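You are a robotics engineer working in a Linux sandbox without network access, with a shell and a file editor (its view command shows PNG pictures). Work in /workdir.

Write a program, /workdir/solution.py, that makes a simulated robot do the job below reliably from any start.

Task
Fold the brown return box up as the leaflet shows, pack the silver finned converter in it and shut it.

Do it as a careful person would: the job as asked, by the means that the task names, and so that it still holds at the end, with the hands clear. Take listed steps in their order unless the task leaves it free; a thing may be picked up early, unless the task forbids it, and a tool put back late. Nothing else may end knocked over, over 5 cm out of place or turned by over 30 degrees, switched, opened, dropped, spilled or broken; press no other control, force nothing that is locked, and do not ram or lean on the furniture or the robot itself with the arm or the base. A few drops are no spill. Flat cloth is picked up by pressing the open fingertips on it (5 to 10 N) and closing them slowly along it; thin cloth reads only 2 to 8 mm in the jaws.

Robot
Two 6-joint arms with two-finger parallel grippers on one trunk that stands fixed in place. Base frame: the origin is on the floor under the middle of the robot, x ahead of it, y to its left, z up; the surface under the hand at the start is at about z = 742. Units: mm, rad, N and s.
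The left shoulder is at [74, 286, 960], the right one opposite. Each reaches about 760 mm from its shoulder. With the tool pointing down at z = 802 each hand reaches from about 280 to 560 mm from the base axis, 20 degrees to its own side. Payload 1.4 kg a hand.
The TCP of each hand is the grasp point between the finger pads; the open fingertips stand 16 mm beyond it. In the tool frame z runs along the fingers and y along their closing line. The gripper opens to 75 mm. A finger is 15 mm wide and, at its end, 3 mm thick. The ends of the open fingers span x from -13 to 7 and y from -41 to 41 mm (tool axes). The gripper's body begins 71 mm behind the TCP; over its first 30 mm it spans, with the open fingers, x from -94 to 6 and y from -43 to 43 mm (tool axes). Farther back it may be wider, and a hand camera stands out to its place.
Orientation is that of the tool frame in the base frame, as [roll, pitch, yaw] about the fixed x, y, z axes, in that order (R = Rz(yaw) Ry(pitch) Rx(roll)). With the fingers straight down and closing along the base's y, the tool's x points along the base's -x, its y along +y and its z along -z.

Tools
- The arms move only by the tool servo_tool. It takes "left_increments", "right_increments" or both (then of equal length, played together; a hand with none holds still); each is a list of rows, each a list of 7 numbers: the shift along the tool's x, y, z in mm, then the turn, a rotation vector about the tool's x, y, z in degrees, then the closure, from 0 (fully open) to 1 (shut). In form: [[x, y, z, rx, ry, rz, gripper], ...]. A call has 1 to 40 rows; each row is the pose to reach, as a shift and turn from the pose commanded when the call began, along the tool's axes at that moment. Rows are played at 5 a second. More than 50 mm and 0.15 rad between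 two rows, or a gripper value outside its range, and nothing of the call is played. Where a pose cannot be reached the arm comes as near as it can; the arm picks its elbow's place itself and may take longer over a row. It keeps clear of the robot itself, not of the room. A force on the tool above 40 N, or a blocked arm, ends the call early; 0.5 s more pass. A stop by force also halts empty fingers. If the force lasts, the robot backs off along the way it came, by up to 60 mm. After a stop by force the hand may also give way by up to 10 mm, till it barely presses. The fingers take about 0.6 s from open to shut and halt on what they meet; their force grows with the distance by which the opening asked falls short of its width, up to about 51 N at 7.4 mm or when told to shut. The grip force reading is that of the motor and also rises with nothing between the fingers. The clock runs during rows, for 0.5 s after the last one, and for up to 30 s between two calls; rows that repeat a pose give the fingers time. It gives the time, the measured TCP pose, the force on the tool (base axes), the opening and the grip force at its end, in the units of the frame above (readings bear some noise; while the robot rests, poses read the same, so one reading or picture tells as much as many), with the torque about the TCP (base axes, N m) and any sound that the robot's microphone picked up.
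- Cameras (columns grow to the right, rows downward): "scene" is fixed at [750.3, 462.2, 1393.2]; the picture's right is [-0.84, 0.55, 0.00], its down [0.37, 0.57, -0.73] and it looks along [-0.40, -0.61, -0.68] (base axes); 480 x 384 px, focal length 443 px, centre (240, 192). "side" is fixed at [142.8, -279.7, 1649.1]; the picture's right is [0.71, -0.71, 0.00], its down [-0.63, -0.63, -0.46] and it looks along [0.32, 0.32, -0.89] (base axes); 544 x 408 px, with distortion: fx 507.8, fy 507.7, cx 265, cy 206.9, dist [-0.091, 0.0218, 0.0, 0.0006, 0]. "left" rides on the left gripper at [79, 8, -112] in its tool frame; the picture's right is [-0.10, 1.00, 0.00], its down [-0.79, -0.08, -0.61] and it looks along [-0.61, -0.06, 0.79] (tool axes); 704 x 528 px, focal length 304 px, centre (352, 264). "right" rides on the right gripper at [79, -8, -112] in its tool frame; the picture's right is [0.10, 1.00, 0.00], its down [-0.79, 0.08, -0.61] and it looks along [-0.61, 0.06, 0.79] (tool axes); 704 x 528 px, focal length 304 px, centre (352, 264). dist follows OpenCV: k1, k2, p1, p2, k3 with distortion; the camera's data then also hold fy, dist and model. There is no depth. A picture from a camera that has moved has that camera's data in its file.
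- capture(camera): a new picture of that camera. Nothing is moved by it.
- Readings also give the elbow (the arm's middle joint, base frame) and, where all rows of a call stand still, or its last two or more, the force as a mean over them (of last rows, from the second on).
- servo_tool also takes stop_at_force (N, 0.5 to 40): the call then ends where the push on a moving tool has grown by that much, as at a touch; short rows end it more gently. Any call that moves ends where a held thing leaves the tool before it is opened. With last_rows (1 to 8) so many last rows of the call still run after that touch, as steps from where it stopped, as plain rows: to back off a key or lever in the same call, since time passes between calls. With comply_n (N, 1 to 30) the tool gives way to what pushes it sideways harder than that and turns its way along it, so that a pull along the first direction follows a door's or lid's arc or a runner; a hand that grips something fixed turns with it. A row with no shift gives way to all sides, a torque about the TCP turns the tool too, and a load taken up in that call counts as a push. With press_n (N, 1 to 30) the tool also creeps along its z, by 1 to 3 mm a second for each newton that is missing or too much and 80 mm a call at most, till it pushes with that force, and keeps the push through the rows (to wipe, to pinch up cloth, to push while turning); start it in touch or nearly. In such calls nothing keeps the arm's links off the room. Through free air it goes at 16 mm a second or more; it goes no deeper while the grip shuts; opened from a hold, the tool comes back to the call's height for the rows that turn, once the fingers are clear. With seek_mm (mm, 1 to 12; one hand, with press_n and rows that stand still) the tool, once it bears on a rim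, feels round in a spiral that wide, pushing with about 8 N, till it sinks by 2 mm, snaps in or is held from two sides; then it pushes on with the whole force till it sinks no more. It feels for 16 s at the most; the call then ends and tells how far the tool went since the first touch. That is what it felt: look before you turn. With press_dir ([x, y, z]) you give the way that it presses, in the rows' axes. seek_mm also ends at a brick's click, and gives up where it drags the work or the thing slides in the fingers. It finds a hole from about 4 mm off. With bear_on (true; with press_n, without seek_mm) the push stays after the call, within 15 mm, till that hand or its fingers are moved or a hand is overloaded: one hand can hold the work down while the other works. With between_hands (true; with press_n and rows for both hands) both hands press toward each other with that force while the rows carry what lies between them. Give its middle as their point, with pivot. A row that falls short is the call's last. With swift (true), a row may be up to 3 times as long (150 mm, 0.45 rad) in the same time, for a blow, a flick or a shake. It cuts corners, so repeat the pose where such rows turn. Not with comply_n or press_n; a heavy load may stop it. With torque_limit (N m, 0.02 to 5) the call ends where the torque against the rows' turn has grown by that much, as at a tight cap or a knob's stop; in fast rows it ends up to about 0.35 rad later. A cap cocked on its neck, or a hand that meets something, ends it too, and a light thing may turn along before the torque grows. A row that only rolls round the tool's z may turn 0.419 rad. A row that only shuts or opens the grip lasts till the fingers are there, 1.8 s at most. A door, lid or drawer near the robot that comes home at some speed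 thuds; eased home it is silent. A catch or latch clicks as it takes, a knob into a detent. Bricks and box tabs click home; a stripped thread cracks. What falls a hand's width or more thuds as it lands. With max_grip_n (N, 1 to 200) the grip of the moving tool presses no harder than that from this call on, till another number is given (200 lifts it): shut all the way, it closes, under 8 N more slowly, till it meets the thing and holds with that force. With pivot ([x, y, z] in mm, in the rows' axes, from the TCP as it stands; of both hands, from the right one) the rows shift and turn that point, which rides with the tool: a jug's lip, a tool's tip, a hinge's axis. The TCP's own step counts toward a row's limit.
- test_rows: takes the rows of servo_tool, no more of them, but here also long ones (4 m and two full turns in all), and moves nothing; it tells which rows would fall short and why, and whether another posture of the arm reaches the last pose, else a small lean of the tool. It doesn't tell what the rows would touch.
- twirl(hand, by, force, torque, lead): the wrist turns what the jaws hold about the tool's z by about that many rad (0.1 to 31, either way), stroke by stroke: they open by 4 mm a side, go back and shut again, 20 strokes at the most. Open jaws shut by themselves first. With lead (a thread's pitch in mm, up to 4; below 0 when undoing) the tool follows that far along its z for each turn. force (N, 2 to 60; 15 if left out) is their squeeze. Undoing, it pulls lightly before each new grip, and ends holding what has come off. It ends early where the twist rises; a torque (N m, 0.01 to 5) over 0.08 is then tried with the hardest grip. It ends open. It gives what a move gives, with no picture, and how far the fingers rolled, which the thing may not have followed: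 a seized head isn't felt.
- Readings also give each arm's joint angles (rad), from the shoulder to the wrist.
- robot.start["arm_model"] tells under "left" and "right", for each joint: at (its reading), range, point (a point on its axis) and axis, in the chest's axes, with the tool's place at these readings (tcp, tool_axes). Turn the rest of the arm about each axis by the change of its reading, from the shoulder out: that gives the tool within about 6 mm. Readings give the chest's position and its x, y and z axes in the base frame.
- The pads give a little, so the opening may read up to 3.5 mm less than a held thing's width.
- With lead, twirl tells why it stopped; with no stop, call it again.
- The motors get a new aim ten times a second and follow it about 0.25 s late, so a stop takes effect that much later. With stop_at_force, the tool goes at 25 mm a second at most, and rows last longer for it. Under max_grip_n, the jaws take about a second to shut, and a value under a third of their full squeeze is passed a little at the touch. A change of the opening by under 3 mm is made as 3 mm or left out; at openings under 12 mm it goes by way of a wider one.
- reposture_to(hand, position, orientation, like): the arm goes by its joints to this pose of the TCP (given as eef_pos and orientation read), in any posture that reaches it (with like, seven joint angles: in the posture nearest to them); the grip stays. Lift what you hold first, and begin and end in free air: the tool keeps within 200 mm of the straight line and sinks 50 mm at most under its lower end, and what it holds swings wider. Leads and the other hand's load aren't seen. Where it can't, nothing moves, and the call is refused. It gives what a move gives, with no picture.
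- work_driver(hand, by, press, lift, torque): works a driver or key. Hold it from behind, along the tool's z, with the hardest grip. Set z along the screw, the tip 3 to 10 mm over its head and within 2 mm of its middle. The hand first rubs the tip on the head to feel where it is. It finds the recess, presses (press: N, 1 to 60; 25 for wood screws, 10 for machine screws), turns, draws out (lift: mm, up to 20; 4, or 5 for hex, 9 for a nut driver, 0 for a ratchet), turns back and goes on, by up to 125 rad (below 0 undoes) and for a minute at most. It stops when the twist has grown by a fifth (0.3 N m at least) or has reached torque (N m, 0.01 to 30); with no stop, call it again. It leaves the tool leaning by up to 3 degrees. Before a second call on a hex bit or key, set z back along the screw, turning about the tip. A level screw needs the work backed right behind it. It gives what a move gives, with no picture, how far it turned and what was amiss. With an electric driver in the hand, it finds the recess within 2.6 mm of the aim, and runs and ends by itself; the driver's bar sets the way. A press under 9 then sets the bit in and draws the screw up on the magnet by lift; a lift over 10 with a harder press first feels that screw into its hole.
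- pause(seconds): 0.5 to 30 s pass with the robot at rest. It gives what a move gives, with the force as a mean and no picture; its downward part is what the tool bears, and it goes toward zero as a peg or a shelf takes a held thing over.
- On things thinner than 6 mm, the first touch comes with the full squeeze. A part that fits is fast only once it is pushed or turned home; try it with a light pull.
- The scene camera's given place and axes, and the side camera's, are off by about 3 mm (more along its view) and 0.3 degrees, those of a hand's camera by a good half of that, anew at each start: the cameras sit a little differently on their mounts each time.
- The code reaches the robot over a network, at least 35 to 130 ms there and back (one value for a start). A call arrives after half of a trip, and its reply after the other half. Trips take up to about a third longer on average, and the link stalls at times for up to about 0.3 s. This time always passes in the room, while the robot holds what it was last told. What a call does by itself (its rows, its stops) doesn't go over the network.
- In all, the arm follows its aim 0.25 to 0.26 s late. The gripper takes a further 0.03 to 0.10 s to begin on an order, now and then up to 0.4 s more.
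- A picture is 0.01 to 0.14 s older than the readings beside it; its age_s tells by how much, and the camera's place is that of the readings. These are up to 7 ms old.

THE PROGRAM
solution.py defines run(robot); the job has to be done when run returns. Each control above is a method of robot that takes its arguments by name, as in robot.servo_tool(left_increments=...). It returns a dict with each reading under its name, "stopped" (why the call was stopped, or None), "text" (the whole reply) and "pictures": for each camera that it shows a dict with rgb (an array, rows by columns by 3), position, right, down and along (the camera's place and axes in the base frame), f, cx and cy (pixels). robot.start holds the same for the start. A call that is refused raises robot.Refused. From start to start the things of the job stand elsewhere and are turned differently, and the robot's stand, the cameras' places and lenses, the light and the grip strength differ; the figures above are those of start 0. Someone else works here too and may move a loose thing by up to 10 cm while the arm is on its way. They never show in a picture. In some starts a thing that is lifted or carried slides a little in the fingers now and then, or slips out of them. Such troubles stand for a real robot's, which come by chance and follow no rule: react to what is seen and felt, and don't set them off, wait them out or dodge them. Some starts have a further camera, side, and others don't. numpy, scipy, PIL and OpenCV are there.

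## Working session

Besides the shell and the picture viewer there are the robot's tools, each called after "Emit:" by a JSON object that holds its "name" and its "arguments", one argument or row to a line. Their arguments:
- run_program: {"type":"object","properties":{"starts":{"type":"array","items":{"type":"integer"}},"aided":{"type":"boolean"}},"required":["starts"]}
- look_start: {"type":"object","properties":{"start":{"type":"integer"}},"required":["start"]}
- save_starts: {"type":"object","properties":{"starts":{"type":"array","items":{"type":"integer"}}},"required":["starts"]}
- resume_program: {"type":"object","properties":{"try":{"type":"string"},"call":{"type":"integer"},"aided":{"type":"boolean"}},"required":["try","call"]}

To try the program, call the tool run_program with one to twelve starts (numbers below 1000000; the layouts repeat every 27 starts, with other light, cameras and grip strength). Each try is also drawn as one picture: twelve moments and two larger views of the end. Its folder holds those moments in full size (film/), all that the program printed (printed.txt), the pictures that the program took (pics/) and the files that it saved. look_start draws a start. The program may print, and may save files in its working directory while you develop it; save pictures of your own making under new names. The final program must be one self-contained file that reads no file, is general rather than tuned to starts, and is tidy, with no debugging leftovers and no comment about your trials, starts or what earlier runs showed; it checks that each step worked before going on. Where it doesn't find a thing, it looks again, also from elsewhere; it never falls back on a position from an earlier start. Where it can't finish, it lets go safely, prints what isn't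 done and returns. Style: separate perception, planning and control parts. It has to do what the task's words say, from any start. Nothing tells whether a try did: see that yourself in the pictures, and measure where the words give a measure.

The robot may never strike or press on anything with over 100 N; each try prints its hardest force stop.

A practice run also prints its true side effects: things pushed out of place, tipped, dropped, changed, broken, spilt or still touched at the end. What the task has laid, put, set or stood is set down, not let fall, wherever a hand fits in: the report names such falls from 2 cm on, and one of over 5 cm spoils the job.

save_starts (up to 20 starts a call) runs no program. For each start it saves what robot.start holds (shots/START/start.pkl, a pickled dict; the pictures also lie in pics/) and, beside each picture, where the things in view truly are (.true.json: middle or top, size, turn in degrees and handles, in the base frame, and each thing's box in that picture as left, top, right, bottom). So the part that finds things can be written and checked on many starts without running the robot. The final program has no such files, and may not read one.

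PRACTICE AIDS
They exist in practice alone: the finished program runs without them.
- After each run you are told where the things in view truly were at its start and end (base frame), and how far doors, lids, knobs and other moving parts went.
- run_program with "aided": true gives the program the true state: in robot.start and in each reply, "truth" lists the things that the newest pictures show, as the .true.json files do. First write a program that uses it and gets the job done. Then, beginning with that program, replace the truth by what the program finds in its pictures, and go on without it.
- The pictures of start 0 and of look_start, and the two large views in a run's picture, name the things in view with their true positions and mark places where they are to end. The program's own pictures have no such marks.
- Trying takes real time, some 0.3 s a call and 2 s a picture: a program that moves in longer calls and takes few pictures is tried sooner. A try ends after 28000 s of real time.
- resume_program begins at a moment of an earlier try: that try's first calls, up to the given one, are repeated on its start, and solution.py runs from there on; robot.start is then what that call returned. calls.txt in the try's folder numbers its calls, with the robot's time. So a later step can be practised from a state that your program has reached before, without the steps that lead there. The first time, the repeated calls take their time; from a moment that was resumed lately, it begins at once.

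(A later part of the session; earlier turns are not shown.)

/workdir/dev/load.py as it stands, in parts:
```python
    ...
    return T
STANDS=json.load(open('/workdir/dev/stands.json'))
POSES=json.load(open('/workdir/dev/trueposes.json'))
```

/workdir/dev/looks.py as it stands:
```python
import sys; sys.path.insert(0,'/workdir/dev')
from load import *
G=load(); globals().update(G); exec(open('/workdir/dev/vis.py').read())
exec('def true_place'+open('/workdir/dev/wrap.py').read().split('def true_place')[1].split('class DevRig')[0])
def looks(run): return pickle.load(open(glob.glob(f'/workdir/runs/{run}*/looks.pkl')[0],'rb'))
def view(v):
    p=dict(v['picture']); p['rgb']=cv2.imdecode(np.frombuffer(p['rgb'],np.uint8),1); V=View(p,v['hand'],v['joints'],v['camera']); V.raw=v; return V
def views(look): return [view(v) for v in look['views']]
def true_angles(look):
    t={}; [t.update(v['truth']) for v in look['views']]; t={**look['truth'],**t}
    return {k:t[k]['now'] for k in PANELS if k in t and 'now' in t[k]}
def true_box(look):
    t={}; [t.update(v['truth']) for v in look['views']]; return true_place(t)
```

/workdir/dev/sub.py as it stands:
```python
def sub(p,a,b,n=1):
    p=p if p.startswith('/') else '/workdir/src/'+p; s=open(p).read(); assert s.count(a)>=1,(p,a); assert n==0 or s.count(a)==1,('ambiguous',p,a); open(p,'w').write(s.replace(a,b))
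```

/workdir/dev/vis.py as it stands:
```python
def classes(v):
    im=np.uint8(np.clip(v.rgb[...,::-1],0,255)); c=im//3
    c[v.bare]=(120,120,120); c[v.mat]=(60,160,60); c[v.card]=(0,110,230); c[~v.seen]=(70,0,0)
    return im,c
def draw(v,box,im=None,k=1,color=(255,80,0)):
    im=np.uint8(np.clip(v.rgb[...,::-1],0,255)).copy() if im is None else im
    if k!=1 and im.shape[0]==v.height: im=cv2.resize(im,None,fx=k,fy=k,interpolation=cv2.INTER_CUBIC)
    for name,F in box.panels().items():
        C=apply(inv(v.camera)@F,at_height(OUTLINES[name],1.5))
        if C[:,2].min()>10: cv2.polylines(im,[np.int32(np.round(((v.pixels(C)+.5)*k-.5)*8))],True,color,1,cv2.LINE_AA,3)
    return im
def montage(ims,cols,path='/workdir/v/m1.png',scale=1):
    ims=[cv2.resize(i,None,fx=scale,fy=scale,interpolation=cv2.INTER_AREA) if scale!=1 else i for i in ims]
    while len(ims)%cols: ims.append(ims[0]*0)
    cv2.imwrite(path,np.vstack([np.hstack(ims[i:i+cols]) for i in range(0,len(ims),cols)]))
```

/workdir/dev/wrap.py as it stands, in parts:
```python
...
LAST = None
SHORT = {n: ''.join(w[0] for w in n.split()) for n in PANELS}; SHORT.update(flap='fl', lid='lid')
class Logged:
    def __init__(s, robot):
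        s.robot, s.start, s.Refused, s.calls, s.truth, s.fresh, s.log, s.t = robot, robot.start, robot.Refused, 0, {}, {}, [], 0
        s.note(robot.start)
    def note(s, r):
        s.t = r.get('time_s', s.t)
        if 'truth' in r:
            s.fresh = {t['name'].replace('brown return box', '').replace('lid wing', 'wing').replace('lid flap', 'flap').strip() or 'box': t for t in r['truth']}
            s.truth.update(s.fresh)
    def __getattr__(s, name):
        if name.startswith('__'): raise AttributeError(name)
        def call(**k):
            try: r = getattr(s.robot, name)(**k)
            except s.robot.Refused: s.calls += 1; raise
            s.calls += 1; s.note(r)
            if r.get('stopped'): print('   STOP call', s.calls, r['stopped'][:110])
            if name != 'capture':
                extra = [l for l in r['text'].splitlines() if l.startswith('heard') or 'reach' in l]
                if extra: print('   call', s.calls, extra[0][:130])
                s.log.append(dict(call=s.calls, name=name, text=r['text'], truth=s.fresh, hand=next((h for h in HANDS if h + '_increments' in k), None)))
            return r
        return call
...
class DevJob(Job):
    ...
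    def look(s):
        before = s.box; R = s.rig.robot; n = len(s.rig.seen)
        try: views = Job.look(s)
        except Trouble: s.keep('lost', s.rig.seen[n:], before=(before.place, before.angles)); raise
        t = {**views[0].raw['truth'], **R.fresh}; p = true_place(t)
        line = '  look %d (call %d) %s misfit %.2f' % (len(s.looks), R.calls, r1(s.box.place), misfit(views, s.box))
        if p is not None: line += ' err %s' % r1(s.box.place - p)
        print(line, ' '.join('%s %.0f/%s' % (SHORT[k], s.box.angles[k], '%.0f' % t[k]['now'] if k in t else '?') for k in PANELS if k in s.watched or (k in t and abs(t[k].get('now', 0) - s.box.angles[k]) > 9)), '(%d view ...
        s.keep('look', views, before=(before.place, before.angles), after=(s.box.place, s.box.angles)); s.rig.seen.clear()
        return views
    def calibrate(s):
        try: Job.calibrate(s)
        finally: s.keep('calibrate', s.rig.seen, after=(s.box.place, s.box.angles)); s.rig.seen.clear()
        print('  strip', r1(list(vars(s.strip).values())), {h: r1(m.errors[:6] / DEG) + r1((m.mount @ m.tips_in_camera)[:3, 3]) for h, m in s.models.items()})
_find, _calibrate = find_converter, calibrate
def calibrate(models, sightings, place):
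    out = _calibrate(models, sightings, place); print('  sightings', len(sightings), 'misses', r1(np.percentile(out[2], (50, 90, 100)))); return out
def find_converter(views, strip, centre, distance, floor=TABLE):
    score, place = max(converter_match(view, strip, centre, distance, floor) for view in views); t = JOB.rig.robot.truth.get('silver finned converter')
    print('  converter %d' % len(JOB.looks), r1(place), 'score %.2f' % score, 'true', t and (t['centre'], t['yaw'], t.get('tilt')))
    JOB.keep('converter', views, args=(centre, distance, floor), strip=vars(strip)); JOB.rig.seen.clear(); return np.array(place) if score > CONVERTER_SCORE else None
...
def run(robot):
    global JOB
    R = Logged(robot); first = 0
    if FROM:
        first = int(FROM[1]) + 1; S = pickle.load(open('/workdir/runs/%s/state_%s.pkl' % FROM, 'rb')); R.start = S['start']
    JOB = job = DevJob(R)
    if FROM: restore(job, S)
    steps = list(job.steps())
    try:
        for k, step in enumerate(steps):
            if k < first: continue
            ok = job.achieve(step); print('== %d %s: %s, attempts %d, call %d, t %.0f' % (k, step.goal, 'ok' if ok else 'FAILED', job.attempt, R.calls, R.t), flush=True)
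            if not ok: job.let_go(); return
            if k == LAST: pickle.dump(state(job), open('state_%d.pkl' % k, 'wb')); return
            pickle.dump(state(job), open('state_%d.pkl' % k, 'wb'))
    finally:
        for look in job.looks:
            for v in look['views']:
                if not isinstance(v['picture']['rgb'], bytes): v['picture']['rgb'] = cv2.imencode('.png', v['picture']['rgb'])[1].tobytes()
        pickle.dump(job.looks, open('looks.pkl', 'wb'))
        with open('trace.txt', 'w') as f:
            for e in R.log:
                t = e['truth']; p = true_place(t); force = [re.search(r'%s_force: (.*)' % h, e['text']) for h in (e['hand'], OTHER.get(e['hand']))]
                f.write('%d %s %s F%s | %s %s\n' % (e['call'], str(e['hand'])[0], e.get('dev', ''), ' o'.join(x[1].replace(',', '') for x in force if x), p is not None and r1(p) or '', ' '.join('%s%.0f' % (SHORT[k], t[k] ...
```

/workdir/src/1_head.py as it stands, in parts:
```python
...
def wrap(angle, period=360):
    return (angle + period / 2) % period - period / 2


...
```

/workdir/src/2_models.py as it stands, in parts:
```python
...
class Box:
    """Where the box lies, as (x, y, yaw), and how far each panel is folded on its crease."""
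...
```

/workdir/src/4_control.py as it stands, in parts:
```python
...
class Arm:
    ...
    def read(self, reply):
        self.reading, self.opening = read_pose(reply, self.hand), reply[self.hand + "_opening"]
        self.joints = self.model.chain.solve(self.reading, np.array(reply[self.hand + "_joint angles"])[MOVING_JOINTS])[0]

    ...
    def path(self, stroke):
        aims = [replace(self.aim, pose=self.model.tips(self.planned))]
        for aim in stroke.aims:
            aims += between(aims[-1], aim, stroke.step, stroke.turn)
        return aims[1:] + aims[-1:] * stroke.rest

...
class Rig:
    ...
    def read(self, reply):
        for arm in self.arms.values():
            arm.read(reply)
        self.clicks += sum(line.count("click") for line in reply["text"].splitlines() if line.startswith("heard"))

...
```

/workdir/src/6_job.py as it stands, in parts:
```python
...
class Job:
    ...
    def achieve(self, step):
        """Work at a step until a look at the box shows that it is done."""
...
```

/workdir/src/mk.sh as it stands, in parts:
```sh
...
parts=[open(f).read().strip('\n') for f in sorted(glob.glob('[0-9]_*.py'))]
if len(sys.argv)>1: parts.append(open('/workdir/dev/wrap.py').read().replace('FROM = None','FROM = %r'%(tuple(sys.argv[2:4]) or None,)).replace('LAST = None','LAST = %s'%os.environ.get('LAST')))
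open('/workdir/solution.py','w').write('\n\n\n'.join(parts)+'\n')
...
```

```bash
cd /workdir; cat src/5_planning.py
```

```text
# ------------------------------------------------------------------------------------- planning

WORK_CENTRE = np.array([380.0, 80.0, 0.0])
SHELF_FRONT, SHELF_TOP = 165, 850
CONVERTER_WEIGHT = 2.5
HAND_CORNERS = np.array([(x, s * y, z) for s in (1, -1) for x, y, z in
                         [(0, 42, 0), (-94, 50, -66), (-94, 50, -107), (102, 25, -108), (102, 25, -150), (-44, 31, -200)]])


@dataclass(frozen=True)
class Sites:
    """Places on the bench that both hands reach, each turned so that the creases to be folded suit the wrists."""

    sides: np.ndarray
    front: np.ndarray
    right_wing: np.ndarray
    left_wing: np.ndarray
    packing: np.ndarray
    parking: np.ndarray


def choose_sites(strip):
    y_lengthwise = np.clip(92, strip.right + 190, strip.left - 140)
    y = np.clip(62, strip.right + 175, strip.left - 125)
    x_parking = min(strip.back - 62, 560)
    x = min(365, x_parking - 180)
    y_wings = np.clip(-10, strip.right + 110, strip.left - 220)
    places = [(366, y_lengthwise, 2), (x, y, 90), (395, y_wings, 120), (425, y_wings, 92), (x + 5, y, 82),
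              (x_parking, strip.right + 47, 0)]
    return Sites(*np.array(places, float))


def covers(box, place, margin):
    """Whether the flat blank comes within the margin of a place."""
    return norm(apply(box.frame, at_height(EDGE_POINTS, 0))[:, :2] - place[:2], axis=1).min() < margin


def facing(azimuth, tilt):
    """Fingers pointing down and, by the tilt, toward the azimuth, with the camera behind them."""
    return rz(azimuth) @ ry(-tilt) @ DOWN


def spot(frame, point, rotation, opening, force=(0, 0, 0), finger=0, x=0):
    """An aim in a frame's axes, for the pad of one finger (1 or -1) or for the middle between them."""
    contact = np.array([x, finger * opening / 2, 0.0])
    return Aim(frame @ pose(rotation, point - rotation @ contact), opening, frame[:3, :3] @ force, contact)


def lengthwise(box, u, v, z, tilt, opening=0, force=(0, 0), finger=0, skew=0):
    """An aim with the jaws closing along u and the fingers tilted toward +u; the force is along u and z."""
    rotation = rz(skew) @ ry(-tilt) @ rz(-90) @ DOWN
    return spot(box.frame, (u, v, z), rotation, opening, (force[0], 0, force[1]), finger)


def reachable(model, poses, margin=0.06):
    """How many of the poses, from the first on, the hand can go through."""
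    joints = model.posture(poses[0], margin)
    for count, T in enumerate(poses):
        joints = None if joints is None else model.solve(T, joints, margin)
        if joints is None:
            return count
    return len(poses)


def clear_of_shelf(T, margin=20):
    corners = apply(T, HAND_CORNERS)
    return ((corners[:, 0] > SHELF_FRONT + margin) | (corners[:, 2] > SHELF_TOP + margin)).all()


def perch(hand, place, out=165, height=165, opening=0):
    """Where a hand waits beside a place, with its camera looking at it."""
    side = SIDE_OF[hand]
    position = (np.clip(place[0] - 35, 270, 420), place[1] + side * out, TABLE + height)
    return Aim(pose(rx(-side * 20) @ DOWN, position), opening)


def aside(hand, place):
    """Where a hand waits while the other one needs all the room."""
    return Aim(pose(facing(0, 15), (320, place[1] + SIDE_OF[hand] * 300, TABLE + 220)), 0)


def calibration_aims(model, hand, box, count=20):
    """Views of the blank from postures as unlike as may be, in an order that keeps the moves short."""
    random, middle = np.random.default_rng(0), (box.place + WORK_CENTRE) / 2
    outline, found = apply(box.frame, at_height(EDGE_POINTS[::8], 0)), []
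    for _ in range(6000):
        x, y, z, heading, tilt, lean, roll = random.uniform((-70, -100, 85, -50, -10, -25, -100), (70, 100, 170, 50, 55, 25, 100))
        T = pose(rz(heading - SIDE_OF[hand] * 50) @ ry(-tilt) @ rx(lean) @ rz(roll) @ DOWN, (middle[0] + x, middle[1] + y, TABLE + z))
        offsets = apply(T, HAND_CORNERS) - (*box.place[:2], TABLE)
        high_enough = (offsets[:, 2] > np.where(np.abs(offsets[:, 1]) > 170, 150, 80)).all()
        safe = high_enough and offsets[:, 0].max() < 170 and (SIDE_OF[hand] * offsets[:, 1]).min() > -150
        local = apply(inv(T @ inv(FINGERTIPS) @ model.mount), outline)
        sideways, down = (local[:, :2] / np.maximum(local[:, 2:], 1)).T
        in_view = (np.abs(sideways) < 1.05) & (down > -0.78) & ((down < -0.2) | ((down < 0.2) & (np.abs(sideways) > 0.62)))
        if safe and in_view.mean() > 0.55 and clear_of_shelf(T, 45) and len(found) < 6 * count:
            joints = model.posture(T, 0.12)
            if joints is not None:
                found.append((joints * (2, 2, 2, 1, 1, 0.6), Aim(T, WIDE_OPEN)))
    chosen = found[:1]
    while len(chosen) < min(count, len(found)):
        chosen.append(max(found, key=lambda view: min(norm(view[0] - other[0]) for other in chosen)))
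    return [aim for _, aim in sorted(chosen, key=lambda view: view[0][5])]


def drag_route(strip, box, goal):
    """Places that take the flat blank toward the goal, clear of the strip's border and of the parked converter.

    The blank turns with the fingers only while it slides, so it goes to and fro for as long as the turn needs."""
    across = apply(pose(rz(box.place[2])), at_height(EDGE_POINTS, 0))[:, 1]
    y = np.clip(goal[1], strip.right + 80 - across[EDGE_POINTS[:, 0] > 90].min(), strip.left + 5 - across.max())
    end, turn = np.array([goal[0], y]), np.clip(wrap(goal[2] - box.place[2]), -50, 50)
    rounds = int(np.ceil((abs(turn) / 0.12 - norm(end - box.place[:2]) - 25) / 100))
    points = np.array([box.place[:2], end] + [end + (50 if strip.back > 680 else -50, 0), end] * rounds)
    travel = np.r_[0, np.cumsum(norm(np.diff(points, axis=0), axis=1))]
    return np.c_[points, box.place[2] + turn * travel / max(travel[-1], 1)]


def drag_strokes(models, route):
    """The hand that slides the flat blank along the route under its fingertips, and its strokes."""
    for u in (0, -30, 30):
        for hand in sorted(HANDS, key=lambda h: -SIDE_OF[h] * route[0][1]):
            heading = np.clip(-SIDE_OF[hand] * 60 + route[0][2], -80, 80) - route[0][2]
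            aims = [spot(on_table(place), (u, 0, 3), facing(heading, 0), 70, (0, 0, -15)) for place in route]
            poses = [aim.pose for aim in (aims[0].raised(70), *aims)]
            if reachable(models[hand], poses, 0.12) == len(poses) and all(map(clear_of_shelf, poses)):
                slide = []
                for start, end in zip(aims, aims[1:]):
                    pull = 6.3 * (end.point - start.point) / max(norm(end.point - start.point), 5)
                    slide += [start, start.pushing(start.force + pull), end.pushing(end.force + pull)]
                return hand, press_strokes(aims[0]) + [Stroke(slide, 6, 2, 0.04), Stroke(aims[-1:], 5, 2), lift_stroke(aims[-1])]
    raise Trouble("the blank is out of reach")


def press_strokes(aim):
    return [Stroke([aim.raised(67), aim.raised(11)]), Stroke([aim.eased(), aim.pushing(aim.force * (0, 0, 0.5)), aim], 5)]


def lift_stroke(aim, height=70):
    return Stroke([aim.eased(0.5), aim.eased(), aim.raised(height)], 20, 0)


def hold_on_base(box, hand):
    """The holder also pushes across the base, against the finger that prises the far side."""
    side = SIDE_OF[hand]
    return spot(box.frame, (0, side * 52, 3), facing(-side * 82, 36 + 3 * side), 45, (0, -side * 7, -22), x=7)


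def hold_on_lid(box, hand):
    side = SIDE_OF[hand]
    return spot(box.frame, (150, side * 72, 3), facing(-side * 70, 33), 40, (0, 0, -15), x=7)


def hold_between_ears(box, hand):
    return lengthwise(box, 34, 12, 5, -44, force=(0, -27))


def hold_on_front_wall(box, hand, force=24):
    return lengthwise(box, -35, -10, 40, 70, force=(0, -force))


def side_strokes(box, hand, firmness):
    """A finger pad prises the side's edge off the bench by friction, if need be, goes under it and sweeps it over."""
    side, width, effort = SIDE_OF[hand], 38, 3.5
    crease, upright = box.frame @ pose(rz(side * 90), (0, side * 81.5, 0)), rz(-side * 90) @ DOWN

    def pad(out, z, force=(0, 0), tilt=7):
        return spot(crease, (out, 0, z), ry(tilt) @ upright, 30, (force[0], 0, force[1]), side)

    def prised(angle, push):
        c, s = cos_sin(0.75 * angle)
        lift = min(angle / 14, 1.3) * effort + min(angle / 2 - 2, 1.5)
        return pad((width - 2) * c, width * np.sin(angle * DEG), (-push * c - lift * s, -push * s + lift * c))

    def swept(angle, load=1.0):
        (c, s), (cd, sd) = cos_sin(angle), cos_sin(max(angle, 60))
        lift = effort * load
        push = lift / np.tan(np.clip(angle + 30, 16, 90) * DEG)
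        z = max(1.5 + width * s - 1.5 * c - 8 * sd, 0.5)
        return pad(width * c + 1.5 * s - 8 * cd, z, (-push * c - lift * s, -push * s + lift * c), 30)

    prise = [
        Stroke([pad(48, 70), pad(47, 14)]),
        Stroke([pad(45, 1, (0, -3))], 5),
        Stroke([pad(38, 0, (-2, -3)), pad(37, 0, (-0.4 * firmness, -3)), pad(36, 0, (-0.7 * firmness, -5)), pad(35, 0, (-firmness, -5))], 3),
        Stroke([prised(angle, 0.86 * firmness) for angle in range(0, 37, 3)], 5, 2),
        Stroke([prised(36, 0.4 * firmness), pad(36, 19), pad(48, 16)], 6, 0),
    ]
    return (prise if box.angles[hand + " side"] < 16 else [Stroke([pad(52, 70, tilt=30), pad(50, 16, tilt=30)])]) + [
        Stroke([pad(48, 3, tilt=30), pad(45, 0, (0, -4), 30), pad(34, 0, (-3, -4), 30), pad(32, 0, (-4, -3), 30)], 3),
        Stroke([swept(angle) for angle in (*range(16, 48, 4), *range(48, 149, 10))], 10, 2),
        Stroke([swept(125, 0), swept(100, 0), pad(10, 43, tilt=30), pad(18, 75, tilt=30)], 12, 0),
    ]


def astride(box, name, angles, point, fingers, camera):
    """The pose of fingertips on both faces of a panel, at a point and along directions of the flat blank."""
    fingers, camera = np.array(fingers, float), np.array(camera, float)
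    rotation = np.array([camera, np.cross(fingers, camera), fingers]).T
    return box.folded(angles).panels()[name] @ pose(rotation, (*point, CARD / 2))


def spring_back(angle):
    """Where a crease comes to rest after it has been folded to that angle."""
    return 0.6 * np.sign(angle) * max(abs(angle) - 13, 0)


@dataclass(frozen=True)
class Pinch:
    """Strokes that take a panel by its faces, turn it to `angle` and let it go."""

    take: list
    turn: list
    let_go: list
    angle: float


def plan_pinch(model, grasp, position, now, goal, flips=(1, -1), least_skew=0):
    """A pinch that gets far toward the goal; grasp(angle, flip) is the fingertips' pose on the panel.

    Where the wrist needs it, the jaws come onto the panel askew and wider open; they turn it as they shut."""
    way, options = np.sign(goal - now), []
    step = 5 * way
    for flip in flips:
        for skew in range(least_skew, 31 + least_skew // 2, 5):
            angles = np.r_[np.arange(now + skew * way, goal, step), goal]
            first = Aim(pose(grasp(angles[0], flip)[:3, :3], position) @ shift((skew / 6, 0, 0)), 40 + skew / 6)
            count = reachable(model, [first.drawn_back(52).pose] + [grasp(a, flip) for a in angles]) - 1
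            if count > 0:
                options.append((angles[count - 1] * way - skew, flip, angles[:count], first))
                break
    if not options:
        raise Trouble("a panel is out of reach")
    _, flip, angles, first = max(options, key=lambda option: option[:2])
    rest = spring_back(angles[-1])
    held = [Aim(grasp(a, flip), 0) for a in angles]
    back = [Aim(grasp(a, flip), 0) for a in np.r_[np.arange(angles[-1], rest, -1.4 * step), rest]]
    loose = back[-1].opened(20)
    return Pinch([Stroke([first.drawn_back(52), first.drawn_back(2)], 15), Stroke([held[0].opened(14), held[0]], 8, 2)],
                 [Stroke(held, 8, 2)], [Stroke(back + [loose] * 3 + [loose.drawn_back(55).opened(24)], 12, 0)], angles[-1])


def ear_pinch(model, box, name, goal, wall_angle, lean=0):
    wall, side, end = PANELS[name][0], SIDE_OF[name.split()[0]], 1 if "back" in name else -1
    c, s = cos_sin(lean)

    def grasp(angle, flip, wall_angle=wall_angle):
        point = (end * (79 + lean / 4.5), side * (98.5 + lean / 4.5))
        return astride(box, name, {wall: wall_angle, name: angle}, point, (end * s, -side * c, 0), (-end * flip * c, -flip * side * s, 0))

    now = box.angles[name]
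    return plan_pinch(model, grasp, grasp(now, 1, box.angles[wall])[:3, 3], now, goal)


def wing_pinch(model, box, name):
    side, (c, s) = SIDE_OF[name.split()[0]], cos_sin(25)

    def grasp(angle, flip):
        return astride(box, name, {name: angle}, (144, side * 100), (-c, -side * s, 0), (flip * s, -flip * side * c, 0))

    now = box.angles[name]
    return plan_pinch(model, grasp, grasp(now, 1)[:3, 3], now, 160, (1,), 35 if side > 0 and now < 20 else 0)


def flap_pinch(model, box):
    """The lid is lowered as the flap comes up, which spares the wrist."""
    raised = box.angles["back wall"]

    def grasp(angle, flip):
        angles = {"back wall": np.interp(angle, (0, 40, 100), (raised, raised - 2, 8)), "flap": angle}
        return astride(box, "flap", angles, (188, 40), (-1, 0, 0), (0, flip, 0))

    now = box.angles["flap"]
    return plan_pinch(model, grasp, astride(box, "flap", {}, (188, 40), (-1, 0, 0), (0, 1, 0))[:3, 3], now, 140, (1,))


def wing_squeeze_strokes(box, name):
    """Open jaws astride the lid sweep the wing down onto it and squeeze the crease; the last stroke lets go."""
    side, lid = SIDE_OF[name.split()[0]], box.panels()["lid"]
    skew, outside, over = (0, -38, 16) if side > 0 else (15, -28, 30)

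    def jaws(inward, opening, low=0, back=0, push=0, dip=5):
        rotation = ry(-dip) @ rz(skew) @ np.array([[0, 0, -1], [1, 0, 0], [0, -1, 0]])
        position = np.array([137, side * (77 - inward), low + opening / 2]) - back * rotation[:, 2]
        return Aim(lid @ pose(rotation, position), opening, -side * push * lid[:3, 1])

    return [
        Stroke([jaws(outside, 60, -26, 75), jaws(outside, 60, -26), jaws(outside, 28, -8)], 10, 2),
        Stroke([jaws(outside + 20, 28, -7), jaws(outside + 32, 24, -2, push=1.5)], 5),
        Stroke([jaws(over, 21, 1, push=2.5)], 5, 2),
        Stroke([jaws(over, 0, 5, dip=0)], 5, 5),
        Stroke([jaws(over, 22)] * 2 + [jaws(over - 10, 60, -14)] * 2 + [jaws(over - 10, 60, -14, 85)], 12),
    ]


def carry_by_side(models, box, goal):
    """The hand and the pinch on a side wall that slide the box farthest toward the goal, and where it gets to."""
    way = np.r_[goal[:2] - box.place[:2], wrap(goal[2] - box.place[2])]
    count = int(max(norm(way[:2]) / 25, abs(way[2]) / 10)) + 1
    boxes, options = [box.at(box.place + way * k / count) for k in range(count + 1)], []
    for hand in HANDS:
        for wall, side in (("left side", 1), ("right side", -1)):
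            for flip in (1, -1):
                def grasp(b, angle=78, up=0):
                    return astride(b, wall, {wall: angle}, (0, side * (99.5 + up)), (0, -side, 0), (-flip, 0, 0))

                first = Aim(pose(grasp(box)[:3, :3], grasp(box, box.angles[wall] + 3)[:3, 3]), 36)
                poses = [first.drawn_back(55).pose] + [grasp(b, up=2) for b in boxes]
                reached = min(reachable(models[hand], poses), sum(np.cumprod([clear_of_shelf(T) for T in poses]))) - 1
                if box.angles[wall] > 45 and reached > 1:
                    loose = Aim(grasp(boxes[reached - 1], 75), 20)
                    take = [Stroke([first.drawn_back(55), first.drawn_back(2)]), Stroke([Aim(grasp(box, 76), 14), Aim(grasp(box), 0)], 8, 2)]
                    slide = [Stroke([Aim(T, 0) for T in poses[1:reached + 1]], 10, 2, 0.08)]
                    let_go = [Stroke([loose] * 3 + [loose.drawn_back(55).opened(24)], 12, 0)]
                    options.append(((reached, hand, side, flip), Pinch(take, slide, let_go, 78), boxes[reached - 1]))
    if not options:
        raise Trouble("the box's sides are out of reach")
    rank, pinch, end = max(options, key=lambda option: option[0])
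    return rank[1], pinch, end


FRONT_LINE = 12


def panel_in_box(name, angles):
    """The pose of a panel in the box's own frame."""
    box = Box(np.zeros(3)).folded(angles)
    return inv(box.frame) @ box.panels()[name]


def inner_wall_frame(wall, top, inner):
    return panel_in_box("inner wall", {"front wall": wall, "wall top": top, "inner wall": inner})


def front_lift_strokes(box, firmness):
    """A finger pad prises the three front panels off the bench by friction on their edge and lifts them."""
    def pad(u, z, force=(0, 0)):
        return lengthwise(box, u, FRONT_LINE, z, 6, 40, force, -1)

    def lifted(t):
        inner = min(12, 0.3 * t)
        u, _, z = apply(inner_wall_frame(0.4 * t, 0.6 * t - inner, inner), (-129, 0, 0))
        return pad(u + 2, z, (np.interp(z, (15, 50), (firmness, 5)), np.interp(z, (0, 10, 30), (1, 2, 1.5))))

    return [
        Stroke([pad(-139, 70), pad(-138, 14)]),
        Stroke([pad(-136, 1, (0, -3))], 5),
        Stroke([pad(-129, 0, (2, -3)), pad(-128, 0, (0.4 * firmness, -3)), pad(-127, 0, (0.7 * firmness, -4)), pad(-127, 0, (firmness, -4))], 3),
        Stroke([lifted(t) for t in range(0, 25, 2)], 5),
        Stroke([lifted(t) for t in range(26, 61, 3)], 5),
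        Stroke([pad(-95, 54, (3.5, 1)), pad(-60, 62, (3, 0))], 5),
        Stroke([pad(-95, 52), pad(-125, 52), pad(-155, 50), pad(-160, 100)], 8, 0),
    ]


def behind_inner_wall(box, wall, bend, tilt, opening, force, radius):
    """The nearer finger's back on the inner wall, which is bent by `bend` from the front wall."""
    top = np.interp(bend, (0, 20, 70, 150, 180), (0, 10, 58, 72, 90))
    frame = inner_wall_frame(wall, top, bend - top)
    u, _, z = apply(frame, (-94 - radius, 0, 0)) - np.interp(wall + bend, (120, 200), (3, 0)) * (ry(-tilt) @ (1, 0, 0))
    return lengthwise(box, u, FRONT_LINE, z, tilt, opening, force * frame[(0, 2), 2], 1)


def front_bend_strokes(box):
    """Stand the front wall against the ears and crease its top, then let it spring back."""
    def finger(u, z, force=(0, 0), opening=34):
        return lengthwise(box, u, FRONT_LINE, z, 32, opening, force, 1)

    def under(radius, angle, force=(0, 0)):
        c, s = cos_sin(angle)
        return finger(-49 - radius * c, max(radius * s, 12), force, 34 if radius < 70 else 14)

    def behind(*values):
        return behind_inner_wall(box, *values, 25)

    wall = min(box.angles["front wall"], 50)
    bends = ((15, 32, 34, 4), (35, 32, 36, 5.5), (55, 32, 38, 6), (72, 30, 39, 7), (85, 30, 39, 8))
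    return [
        Stroke([finger(-155, 90, opening=14), under(108, wall - 12), under(91, wall - 14), under(76, wall - 8),
                under(68, wall + 1, (2, 1)), under(66, max(wall + 5, 47), (2.5, 1))], 8),
        Stroke([behind(angle, 10, 32, 34, 2.6) for angle in range(62, 87, 6)], 6),
        Stroke([behind(92, *bend) for bend in bends], within=2, tries=2),
        Stroke([behind(90, 60, 32, 40, 2), behind(75, 45, 32, 40, 0), finger(-60, 68), finger(-100, 66), finger(-110, 100)], 8),
    ]


def front_roll_strokes(box):
    """Roll the inner wall over the ears, then draw it to the front wall between the jaws.

    An inner wall that is bent over already is taken between wide jaws, and the outer finger stands the front wall up."""
    def behind(*values):
        return behind_inner_wall(box, *values, 28)

    def outside(wall):
        c, s = cos_sin(wall)
        return lengthwise(box, -52 - 28 * c, FRONT_LINE, max(28 * s - 2, 6), 32, 70, (3.5 * s, 0), -1)

    def jaws(u, z, opening, up):
        return lengthwise(box, u, FRONT_LINE, z, 0, opening, (0, up), -1)

    rising = [behind(wall, bend, 32, 42, force) for wall, bend, force in ((40, 40, 0), (46, 44, 0), (58, 52, 1), (70, 60, 2))]
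    rolls = ((80, 68, 32, 42, 3), (85, 76, 32, 42, 4), (87, 90, 28, 42, 7), (88, 104, 20, 40, 8), (88, 120, 10, 36, 8))
    if box.angles["wall top"] + box.angles["inner wall"] > 80:
        rising, rolls = [outside(wall) for wall in np.linspace(box.angles["front wall"] - 10, 90, 6)], rolls[2:]
        rising.insert(0, rising[0].eased().moved(-25 * box.frame[:3, 0]))
    return [
        Stroke([rising[0].moved(box.frame[:3, :3] @ (-20, 0, 50))] + rising, 6),
        Stroke([behind(*roll) for roll in rolls], within=2, tries=2),
        Stroke([jaws(-51.5, 8, 29, -5)], 4),
        Stroke([jaws(-51, 7, 20, -2), jaws(-51, 9, 14, 1)], 1),
    ]


def on_front_wall(box, z, opening, up=0, v=0, lean=0):
    """Jaws astride the doubled front wall."""
    return spot(box.frame, (-45.7, v, z), rx(lean) @ rz(-90) @ DOWN, opening, (0, 0, up))


def tab_strokes(box, grip):
    """Take the doubled wall lightly, leaning away from the other hand, and slide down it, which drags the tabs down."""
    def jaws(z, opening, up):
        return on_front_wall(box, z, opening, up, FRONT_LINE, 10)

    take = [Stroke([jaws(8, 15, 3), jaws(20, 15, 4)], 3, turn=0.06, grip=FULL_GRIP), Stroke([jaws(18, 0, 0)], 2, 5, grip=grip)]
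    return take, [Stroke([jaws(18 - k, 0, -2 * k) for k in range(1, 13)], rest=2), Stroke([jaws(6, 0, -push) for push in (16, 8, 0)])]


def wall_top_strokes(box):
    """The left finger's flared edge comes across the doubled wall's top and presses on it; the last stroke takes it away."""
    def bar(u, z, force=0, v=55):
        return spot(box.frame, (u, v, z), facing(192, 55) @ rz(-122), 0, (0, 0, -force))

    return [
        Stroke([hold_between_ears(box, "left").eased(share) for share in (0.5, 0)] + [hold_between_ears(box, "left").raised(60)], 15, 0),
        Stroke([bar(35, 90, v=45), bar(-25, 62)], 15, 0),
        Stroke([bar(-48, 52)], within=2, tries=2),
        Stroke([bar(-48, 43), *(bar(-48, 41, force) for force in range(4, 25, 4))], 3, 2),
        Stroke([bar(-48, 41, 12), bar(-48, 42), bar(-46, 56), bar(35, 85, v=65)], 10, 0),
    ]


def pitched(box, aim, angle):
    """The aim of the hand on the front wall that tips the box up on that wall's foot."""
    foot = box.frame @ shift((-50.5, 0, 0))
    return Aim(foot @ pose(ry(-angle)) @ inv(foot) @ aim.pose, aim.opening)


def lid_raise_strokes(box):
    """Shut fingers go under the lid while the box is tipped, and then swing the back wall up with it."""
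    def tip(u, z, tilt, force=(0, 0)):
        return lengthwise(box, u, 0, z, -tilt, 0, force, skew=np.interp(u, (60, 160), (0, 18)))

    def under(radius, angle, force=0):
        c, s = cos_sin(angle)
        return tip(49 + radius * c, 1.5 + radius * s, np.interp(angle, (20, 70), (56, 45)), (-force * s, force * c))

    reach = [Stroke([tip(235, 90, 56), tip(232, 18, 56)]),
             Stroke([under(135, 6), under(132, 14, 1), under(130, 20, 1)], 8)]
    swing = [Stroke([under(np.interp(angle, (20, 60), (130, 115)), angle, 1.4) for angle in range(25, 81, 5)], 10),
             Stroke([under(115, angle, 1.6) for angle in (85, 90, 95, 100)], 10, 2),
             Stroke([under(115, angle) for angle in range(90, 29, -10)] + [tip(215, 60, 50), tip(215, 150, 45)], 15)]
    return reach, swing


def on_lid(box, wall, lid, force, radius=56, tilt=45):
    """Shut fingers on the lid's outer face."""
    frame = panel_in_box("lid", {"back wall": wall, "lid": lid})
    u, _, z = apply(frame, (87 + radius, 0, -2))
    return lengthwise(box, u, 10, z, -tilt, 0, force * frame[(0, 2), 2], skew=np.interp(wall + lid, (40, 100), (25, 10)))


def lid_over_strokes(box):
    """Stand the back wall up and bring the lid half way over, so that its wings enter the box."""
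    return [
        Stroke([lengthwise(box, u, 10, z, -56, skew=25) for u, z in ((195, 85), (185, 20), (155, 18))], 12),
        Stroke([on_lid(box, wall, 0, 1.5, np.interp(wall, (20, 70), (68, 58)), np.interp(wall, (20, 70), (56, 45))) for wall in range(15, 91, 5)], 10),
        Stroke([on_lid(box, 90, lid, np.interp(lid, (0, 12), (1.8, 3))) for lid in range(0, 46, 5)], 6),
    ]


def tuck_strokes(box):
    """Strokes for each hand in turn: the left lowers the lid while the right guides the flap behind the front wall."""
    def tip(u, z, tilt, force=0):
        return lengthwise(box, u, 0, z, tilt, 0, (force, 0))

    flush = lengthwise(box, -31, -10, 41, 72, force=(0, -8))
    return [
        ("right", Stroke([tip(-45, 55, 68), tip(-80, 55, 50), tip(-80, 52, 15)], 10)),
        ("left", Stroke([on_lid(box, 90, lid, 3) for lid in (55, 63)], within=1.5)),
        ("right", Stroke([tip(-62, 49, 15)], within=2, tries=2)),
        ("right", Stroke([tip(-48, 46, 15, 1.5), tip(-36, 44, 22, 3)], within=1.5)),
        ("left", Stroke([on_lid(box, 90, lid, 3.5) for lid in (70, 77)], within=1.5)),
        ("right", Stroke([tip(-60, 60, 30), tip(-100, 90, 35)], 8)),
        ("right", Stroke([flush.raised(34), flush.raised(17)])),
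        ("right", Stroke([flush.eased(), flush.eased(0.6), flush], 4, 2)),
        ("left", Stroke([on_lid(box, 90, 90, 0).raised(height) for height in (18, 70)], 5)),
        ("right", Stroke([flush.eased(), flush.raised(14), flush.raised(50)], 3)),
    ]


@dataclass(frozen=True)
class Carry:
    """The hand that carries the converter, and its aims: on the converter where it lies, on the way, and at the goal."""

    hand: str
    take: Aim
    way: list
    put: Aim


def plan_carry(models, start, turning_point, goal, floor=0.0, height=15.0):
    """The most upright grip that takes the converter low over the bench to a point with room to turn it,
    from there at `height` to the goal, and down onto the floor; None if there is no such grip."""
    least = wrap(goal[2] - start[2], 180)
    for tilt in (0, 10, 20, 28, -10, -20):
        for hand in HANDS[::-1]:
            for flip in (0, 180):
                grip = rz(flip) @ (9 * np.tan(tilt * DEG), 0, 3 + abs(tilt) / 14)
                for turn in (least, least - np.copysign(180, least)):
                    def held(position, share, z):
                        frame = shift((0, 0, z)) @ on_table((*position[:2], start[2] + share * turn))
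                        return Aim(frame @ pose(facing(flip, tilt), grip), 0, np.array([0, 0, CONVERTER_WEIGHT]))

                    take, put = held(start, 0, 0).eased(), held(goal, 1, floor).pushing((0, 0, -3))
                    way = [held(start, 0, 15), *(held(turning_point, share, 15) for share in np.linspace(0, 1, 7)),
                           held(turning_point, 1, height), held(goal, 1, height)]
                    poses = [aim.pose for aim in (take.raised(67), take, *way, put, put.raised(70))]
                    if reachable(models[hand], poses, 0.08) == len(poses) and all(map(clear_of_shelf, poses)):
                        return Carry(hand, take, way, put)
    return None


def plan_parking(models, strip, parking, start):
    """A carry to the parking place or, failing that, to a place on the way where a better grip may be had."""
    far, close = ((min(start[0] + ahead, 430), strip.right + 85, 45) for ahead in (85, 50))
    for turning_point, goal in ((far, parking), (far, (far[0], *parking[1:])), (far, far), (close, (close[0], *parking[1:]))):
        carry = plan_carry(models, start, turning_point, goal)
        if carry is not None:
            return carry
    return None
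```

```bash
cd /workdir; python3 - <<'P'
import sys; sys.path.insert(0,'/workdir/dev')
from sub import sub
s=open('/workdir/dev/wrap.py').read()
s=s.replace("class Logged:","LOG = open('log.txt', 'w')\ndef log(*a, **k): print(*a, file=LOG, flush=True)\n_print = print\ndef say(*a, **k): log(*a); _print(*[str(x)[:150] for x in a], flush=True)\nclass Logged:",1)
s=s.replace("def log(*a, **k): print(","def log(*a, **k): _print(")
for old in ("print('   STOP call'","print('   call'","print(line,","print('  strip'","print('  sightings'","print('  converter"):
    assert old in s, old
    s=s.replace(old,'log'+old[5:])
s=s.replace("ok = job.achieve(step); print('== %d","ok = job.achieve(step); (log if ok and k != LAST and k < len(steps) - 1 else say)('== %d")
s=s.replace("_print = print\n","import builtins; _print = builtins.print\n").replace("class Logged:","print = say\nclass Logged:",1)
open('/workdir/dev/wrap.py','w').write(s)
P
sed -n 1,14p dev/wrap.py; cat dev/vis.py dev/load.py; ls runs | tail -12; ls runs/069_start39* | head -40; cat runs/069_start39*/printed.txt | tail -42
```

```text
# ---- development wrapper: logs estimates against the truth, saves states and views
import pickle, time, os
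FROM = None
LAST = None
SHORT = {n: ''.join(w[0] for w in n.split()) for n in PANELS}; SHORT.update(flap='fl', lid='lid')
LOG = open('log.txt', 'w')
def log(*a, **k): _print(*a, file=LOG, flush=True)
import builtins; _print = builtins.print
def say(*a, **k): log(*a); _print(*[str(x)[:150] for x in a], flush=True)
print = say
class Logged:
    def __init__(s, robot):
        s.robot, s.start, s.Refused, s.calls, s.truth, s.fresh, s.log, s.t = robot, robot.start, robot.Refused, 0, {}, {}, [], 0
        s.note(robot.start)
def classes(v):
    im=np.uint8(np.clip(v.rgb[...,::-1],0,255)); c=im//3
    c[v.bare]=(120,120,120); c[v.mat]=(60,160,60); c[v.card]=(0,110,230); c[~v.seen]=(70,0,0)
    return im,c
def draw(v,box,im=None,k=1,color=(255,80,0)):
    im=np.uint8(np.clip(v.rgb[...,::-1],0,255)).copy() if im is None else im
    if k!=1 and im.shape[0]==v.height: im=cv2.resize(im,None,fx=k,fy=k,interpolation=cv2.INTER_CUBIC)
    for name,F in box.panels().items():
        C=apply(inv(v.camera)@F,at_height(OUTLINES[name],1.5))
        if C[:,2].min()>10: cv2.polylines(im,[np.int32(np.round(((v.pixels(C)+.5)*k-.5)*8))],True,color,1,cv2.LINE_AA,3)
    return im
def montage(ims,cols,path='/workdir/v/m1.png',scale=1):
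    ims=[cv2.resize(i,None,fx=scale,fy=scale,interpolation=cv2.INTER_AREA) if scale!=1 else i for i in ims]
    while len(ims)%cols: ims.append(ims[0]*0)
    cv2.imwrite(path,np.vstack([np.hstack(ims[i:i+cols]) for i in range(0,len(ims),cols)]))
import glob,json,pickle,os,numpy as np
def load(parts='123456'):
    G={}
    exec(compile(''.join(open(f).read() for f in sorted(glob.glob('/workdir/src/[0-9]_*.py')) if os.path.basename(f)[0] in parts),'solution','exec'),G)
    return G
def start(n): return pickle.load(open(f'/workdir/shots/{n}/start.pkl','rb'))
def truth(n):
    T={}
    for f in sorted(glob.glob(f'/workdir/shots/{n}/pics/*.true.json')):
        t=json.load(open(f))
        for e in (t if isinstance(t,list) else t['things']): T[e['name']]=e
    return T
STANDS=json.load(open('/workdir/dev/stands.json'))
POSES=json.load(open('/workdir/dev/trueposes.json'))
068_start28
068_start33
068_start39
068_start52
068_start53
069_start32
069_start33
069_start36
069_start39
069_start41
069_start52
069_start53
calls.txt
film
film.png
looks.pkl
pics
printed.txt
solution.py
state_0.pkl
state_1.pkl
state_10.pkl
state_11.pkl
state_12.pkl
state_13.pkl
state_14.pkl
state_15.pkl
state_16.pkl
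state_17.pkl
state_2.pkl
state_3.pkl
state_4.pkl
state_5.pkl
state_6.pkl
state_7.pkl
state_8.pkl
state_9.pkl
trace.txt
== 7 fold in the left front ear: ok, attempts 1, call 279, t 552
  look 28 (call 286) [361.3, 95.7, 5.9] misfit 0.01 err [-5.7, 6.1, 0.9] ls 80/82 lbe -49/-51 
== 8 prop the left side on its back ear: ok, attempts 1, call 286, t 573
  look 29 (call 292) [361.3, 97.2, 5.9] misfit 0.01 err [-5.7, 7.4, 0.9] ls 80/76 rs 76/76 lbe -51/-50 rbe -47/-43 
  look 30 (call 302) [353.4, 85.8, 79.5] misfit 0.01 err [-6.6, 7.0, 0.2] ls 73/72 rs 77/? lbe -34/-33 rbe -47/? 
  look 31 (call 304) [353.4, 85.8, 79.5] misfit 0.01 err [-6.6, 7.0, 0.2] ls 73/72 rs 77/? lbe -34/-33 rbe -48/? 
  look 32 (call 314) [352.4, 83.5, 90.2] misfit 0.01 err [-6.6, 5.5, 0.2] ls 74/? rs 77/? lbe -36/-38 rbe -48/? 
== 9 turn the box crosswise: ok, attempts 2, call 314, t 630
  look 33 (call 316) [352.4, 87.3, 90.2] misfit 0.00 err [-6.6, 9.1, 0.5] ls 74/74 rs 77/76 lbe -37/-38 rbe -48/-44 fw 0/1 wt 0/0 iw 0/? 
  look 34 (call 319) [352.4, 88.0, 90.5] misfit 0.01 err [-6.0, 8.8, 1.0] ls 79/80 rs 82/81 lbe -37/-36 rbe -48/-44 fw 0/1 wt 0/0 iw 0/? 
  look 35 (call 329) [352.8, 87.6, 90.7] misfit 0.01 err [-6.0, 6.6, 0.7] ls 79/80 rs 84/82 lbe -37/-37 rbe -44/-44 fw 36/34 wt 4/6 iw 0/? 
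== 10 lift the front wall: ok, attempts 1, call 329, t 662
  look 36 (call 343) [351.4, 88.4, 91.1] misfit 0.01 err [-7.4, 7.4, 1.1] ls 79/80 rs 84/82 lbe -36/-37 rbe -44/-44 fw 53/53 wt 33/33 iw 8/4 
== 11 crease the front wall's top: ok, attempts 1, call 343, t 688
   STOP call 356 stopped in row 4 (right hand): the held thing left the tool; the commanded pose is now the measured one
   STOP call 358 stopped in row 7 (right hand): the held thing left the tool; the commanded pose is now the measured one
   call 367 heard: click, click
  look 37 (call 374) [354.3, 85.1, 92.4] misfit 0.00 err [-5.7, 7.1, 1.2] ls 88/? rs 91/? lbe -37/-38 rbe -44/? fw 89/89 wt 81/79 iw 98/100 
== 12 roll the inner wall in and lock its tabs: ok, attempts 1, call 374, t 748
  look 38 (call 376) [354.3, 84.7, 92.4] misfit 0.00 err [-5.5, 6.5, 0.7] lbe -37/-38 
  look 39 (call 379) [354.3, 84.7, 92.4] misfit 0.00 err [-5.5, 6.5, 0.7] lbe -36/-38 
  look 40 (call 386) [356.9, 85.0, 91.2] misfit 0.00 err [-4.7, 6.6, 0.8] lbe 36/26 wt 81/92 iw 98/88 
  look 41 (call 393) [357.1, 84.2, 90.8] misfit 0.00 err [-5.3, 6.4, 1.2] lbe 88/89 wt 81/94 iw 98/86 
== 13 fold in the left back ear: ok, attempts 2, call 393, t 806
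  look 42 (call 401) [362.2, 80.0, 97.9] misfit 0.00 err [-4.6, 6.0, 0.9] rbe 88/80 wt 81/94 iw 98/86 
== 14 fold in the right back ear: ok, attempts 1, call 401, t 834
  look 43 (call 407) [360.0, 80.0, 97.6] misfit 0.01 err [-5.3, 6.3, 1.1] wt 81/93 iw 98/86 bw 0/0 lid 0/-0 
  look 44 (call 412) [360.0, 78.5, 97.6] misfit 0.00 err [-5.0, 5.7, 0.8] wt 81/93 iw 98/88 bw 0/0 lid 0/-0 
  look 45 (call 422) [360.1, 74.0, 95.9] misfit 0.08 err [-6.9, 5.0, -1.1] wt 81/93 iw 98/88 bw 43/5 lid 1/48 
== 15 raise the back wall: ok, attempts 1, call 422, t 881
  look 46 (call 425) [389.0, 24.3, 121.2] misfit 0.09 err [-5.2, 4.1, 0.7] wt 81/93 iw 98/88 bw 42/5 lid 1/48 rw 0/0 
  look 47 (call 432) [392.0, 27.3, 119.8] misfit 0.05 err [-4.4, 7.9, -0.1] wt 81/93 iw 98/88 bw 36/6 lid 1/39 rw 108/84 
== 16 fold the right wing: ok, attempts 1, call 432, t 910
  look 48 (call 435) [419.0, 23.6, 95.4] misfit 0.06 err [-5.2, 6.6, 0.3] wt 81/93 iw 98/88 bw 36/6 lid 1/39 lw 0/? 
  look 49 (call 442) [421.2, 25.4, 96.1] misfit 0.03 err [-4.6, 8.4, 1.9] wt 81/93 iw 98/88 bw 36/6 lid 1/38 lw 88/84 
== 17 fold the left wing: ok, attempts 1, call 442, t 948
  look 50 (call 445) [362.4, 84.1, 84.2] misfit 0.03 err [-4.8, 14.9, 4.7] wt 81/93 iw 98/88 bw 40/6 lid 1/38 rw 108/? 
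  look 51 (call 454) [360.9, 79.3, 83.1] misfit 0.02 err [-6.1, 10.1, 3.6] wt 81/93 iw 98/88 bw 39/6 lid 1/40 rw 108/? 
  look 52 (call 463) [360.6, 77.8, 83.2] misfit 0.02 err [-6.6, 8.8, 3.8] wt 81/93 iw 98/88 bw 39/7 lid 1/39 rw 108/? 
  look 53 (call 472) [360.6, 77.8, 83.2] misfit 0.02 err [-6.6, 8.8, 3.8] wt 81/93 iw 98/88 bw 39/7 lid 1/39 rw 108/? 
  look 54 (call 481) [360.6, 76.3, 82.9] misfit 0.02 err [-7.2, 8.1, 3.4] wt 81/93 iw 98/88 bw 39/7 lid 1/39 rw 108/? 
== 18 crease the right wing: FAILED, attempts 3, call 481, t 1030
```

```bash
cd /workdir; cat > /tmp/a.py <<'P'
exec(open('/workdir/dev/looks.py').read())
ims=[]
L=looks('069_start52'); v=views(L[10])[0]; ims+= [draw(v,Box(*L[10]['after'])), classes(v)[1]]
rgb=np.float32(v.rgb); print(v.hand)
L=looks('069_start39')
for i in (42,45):
    v=views(L[i])[0]; ims.append(draw(v,Box(*L[i]['after'])))
montage(ims,2)
P
python3 /tmp/a.py
```

```text
right
```

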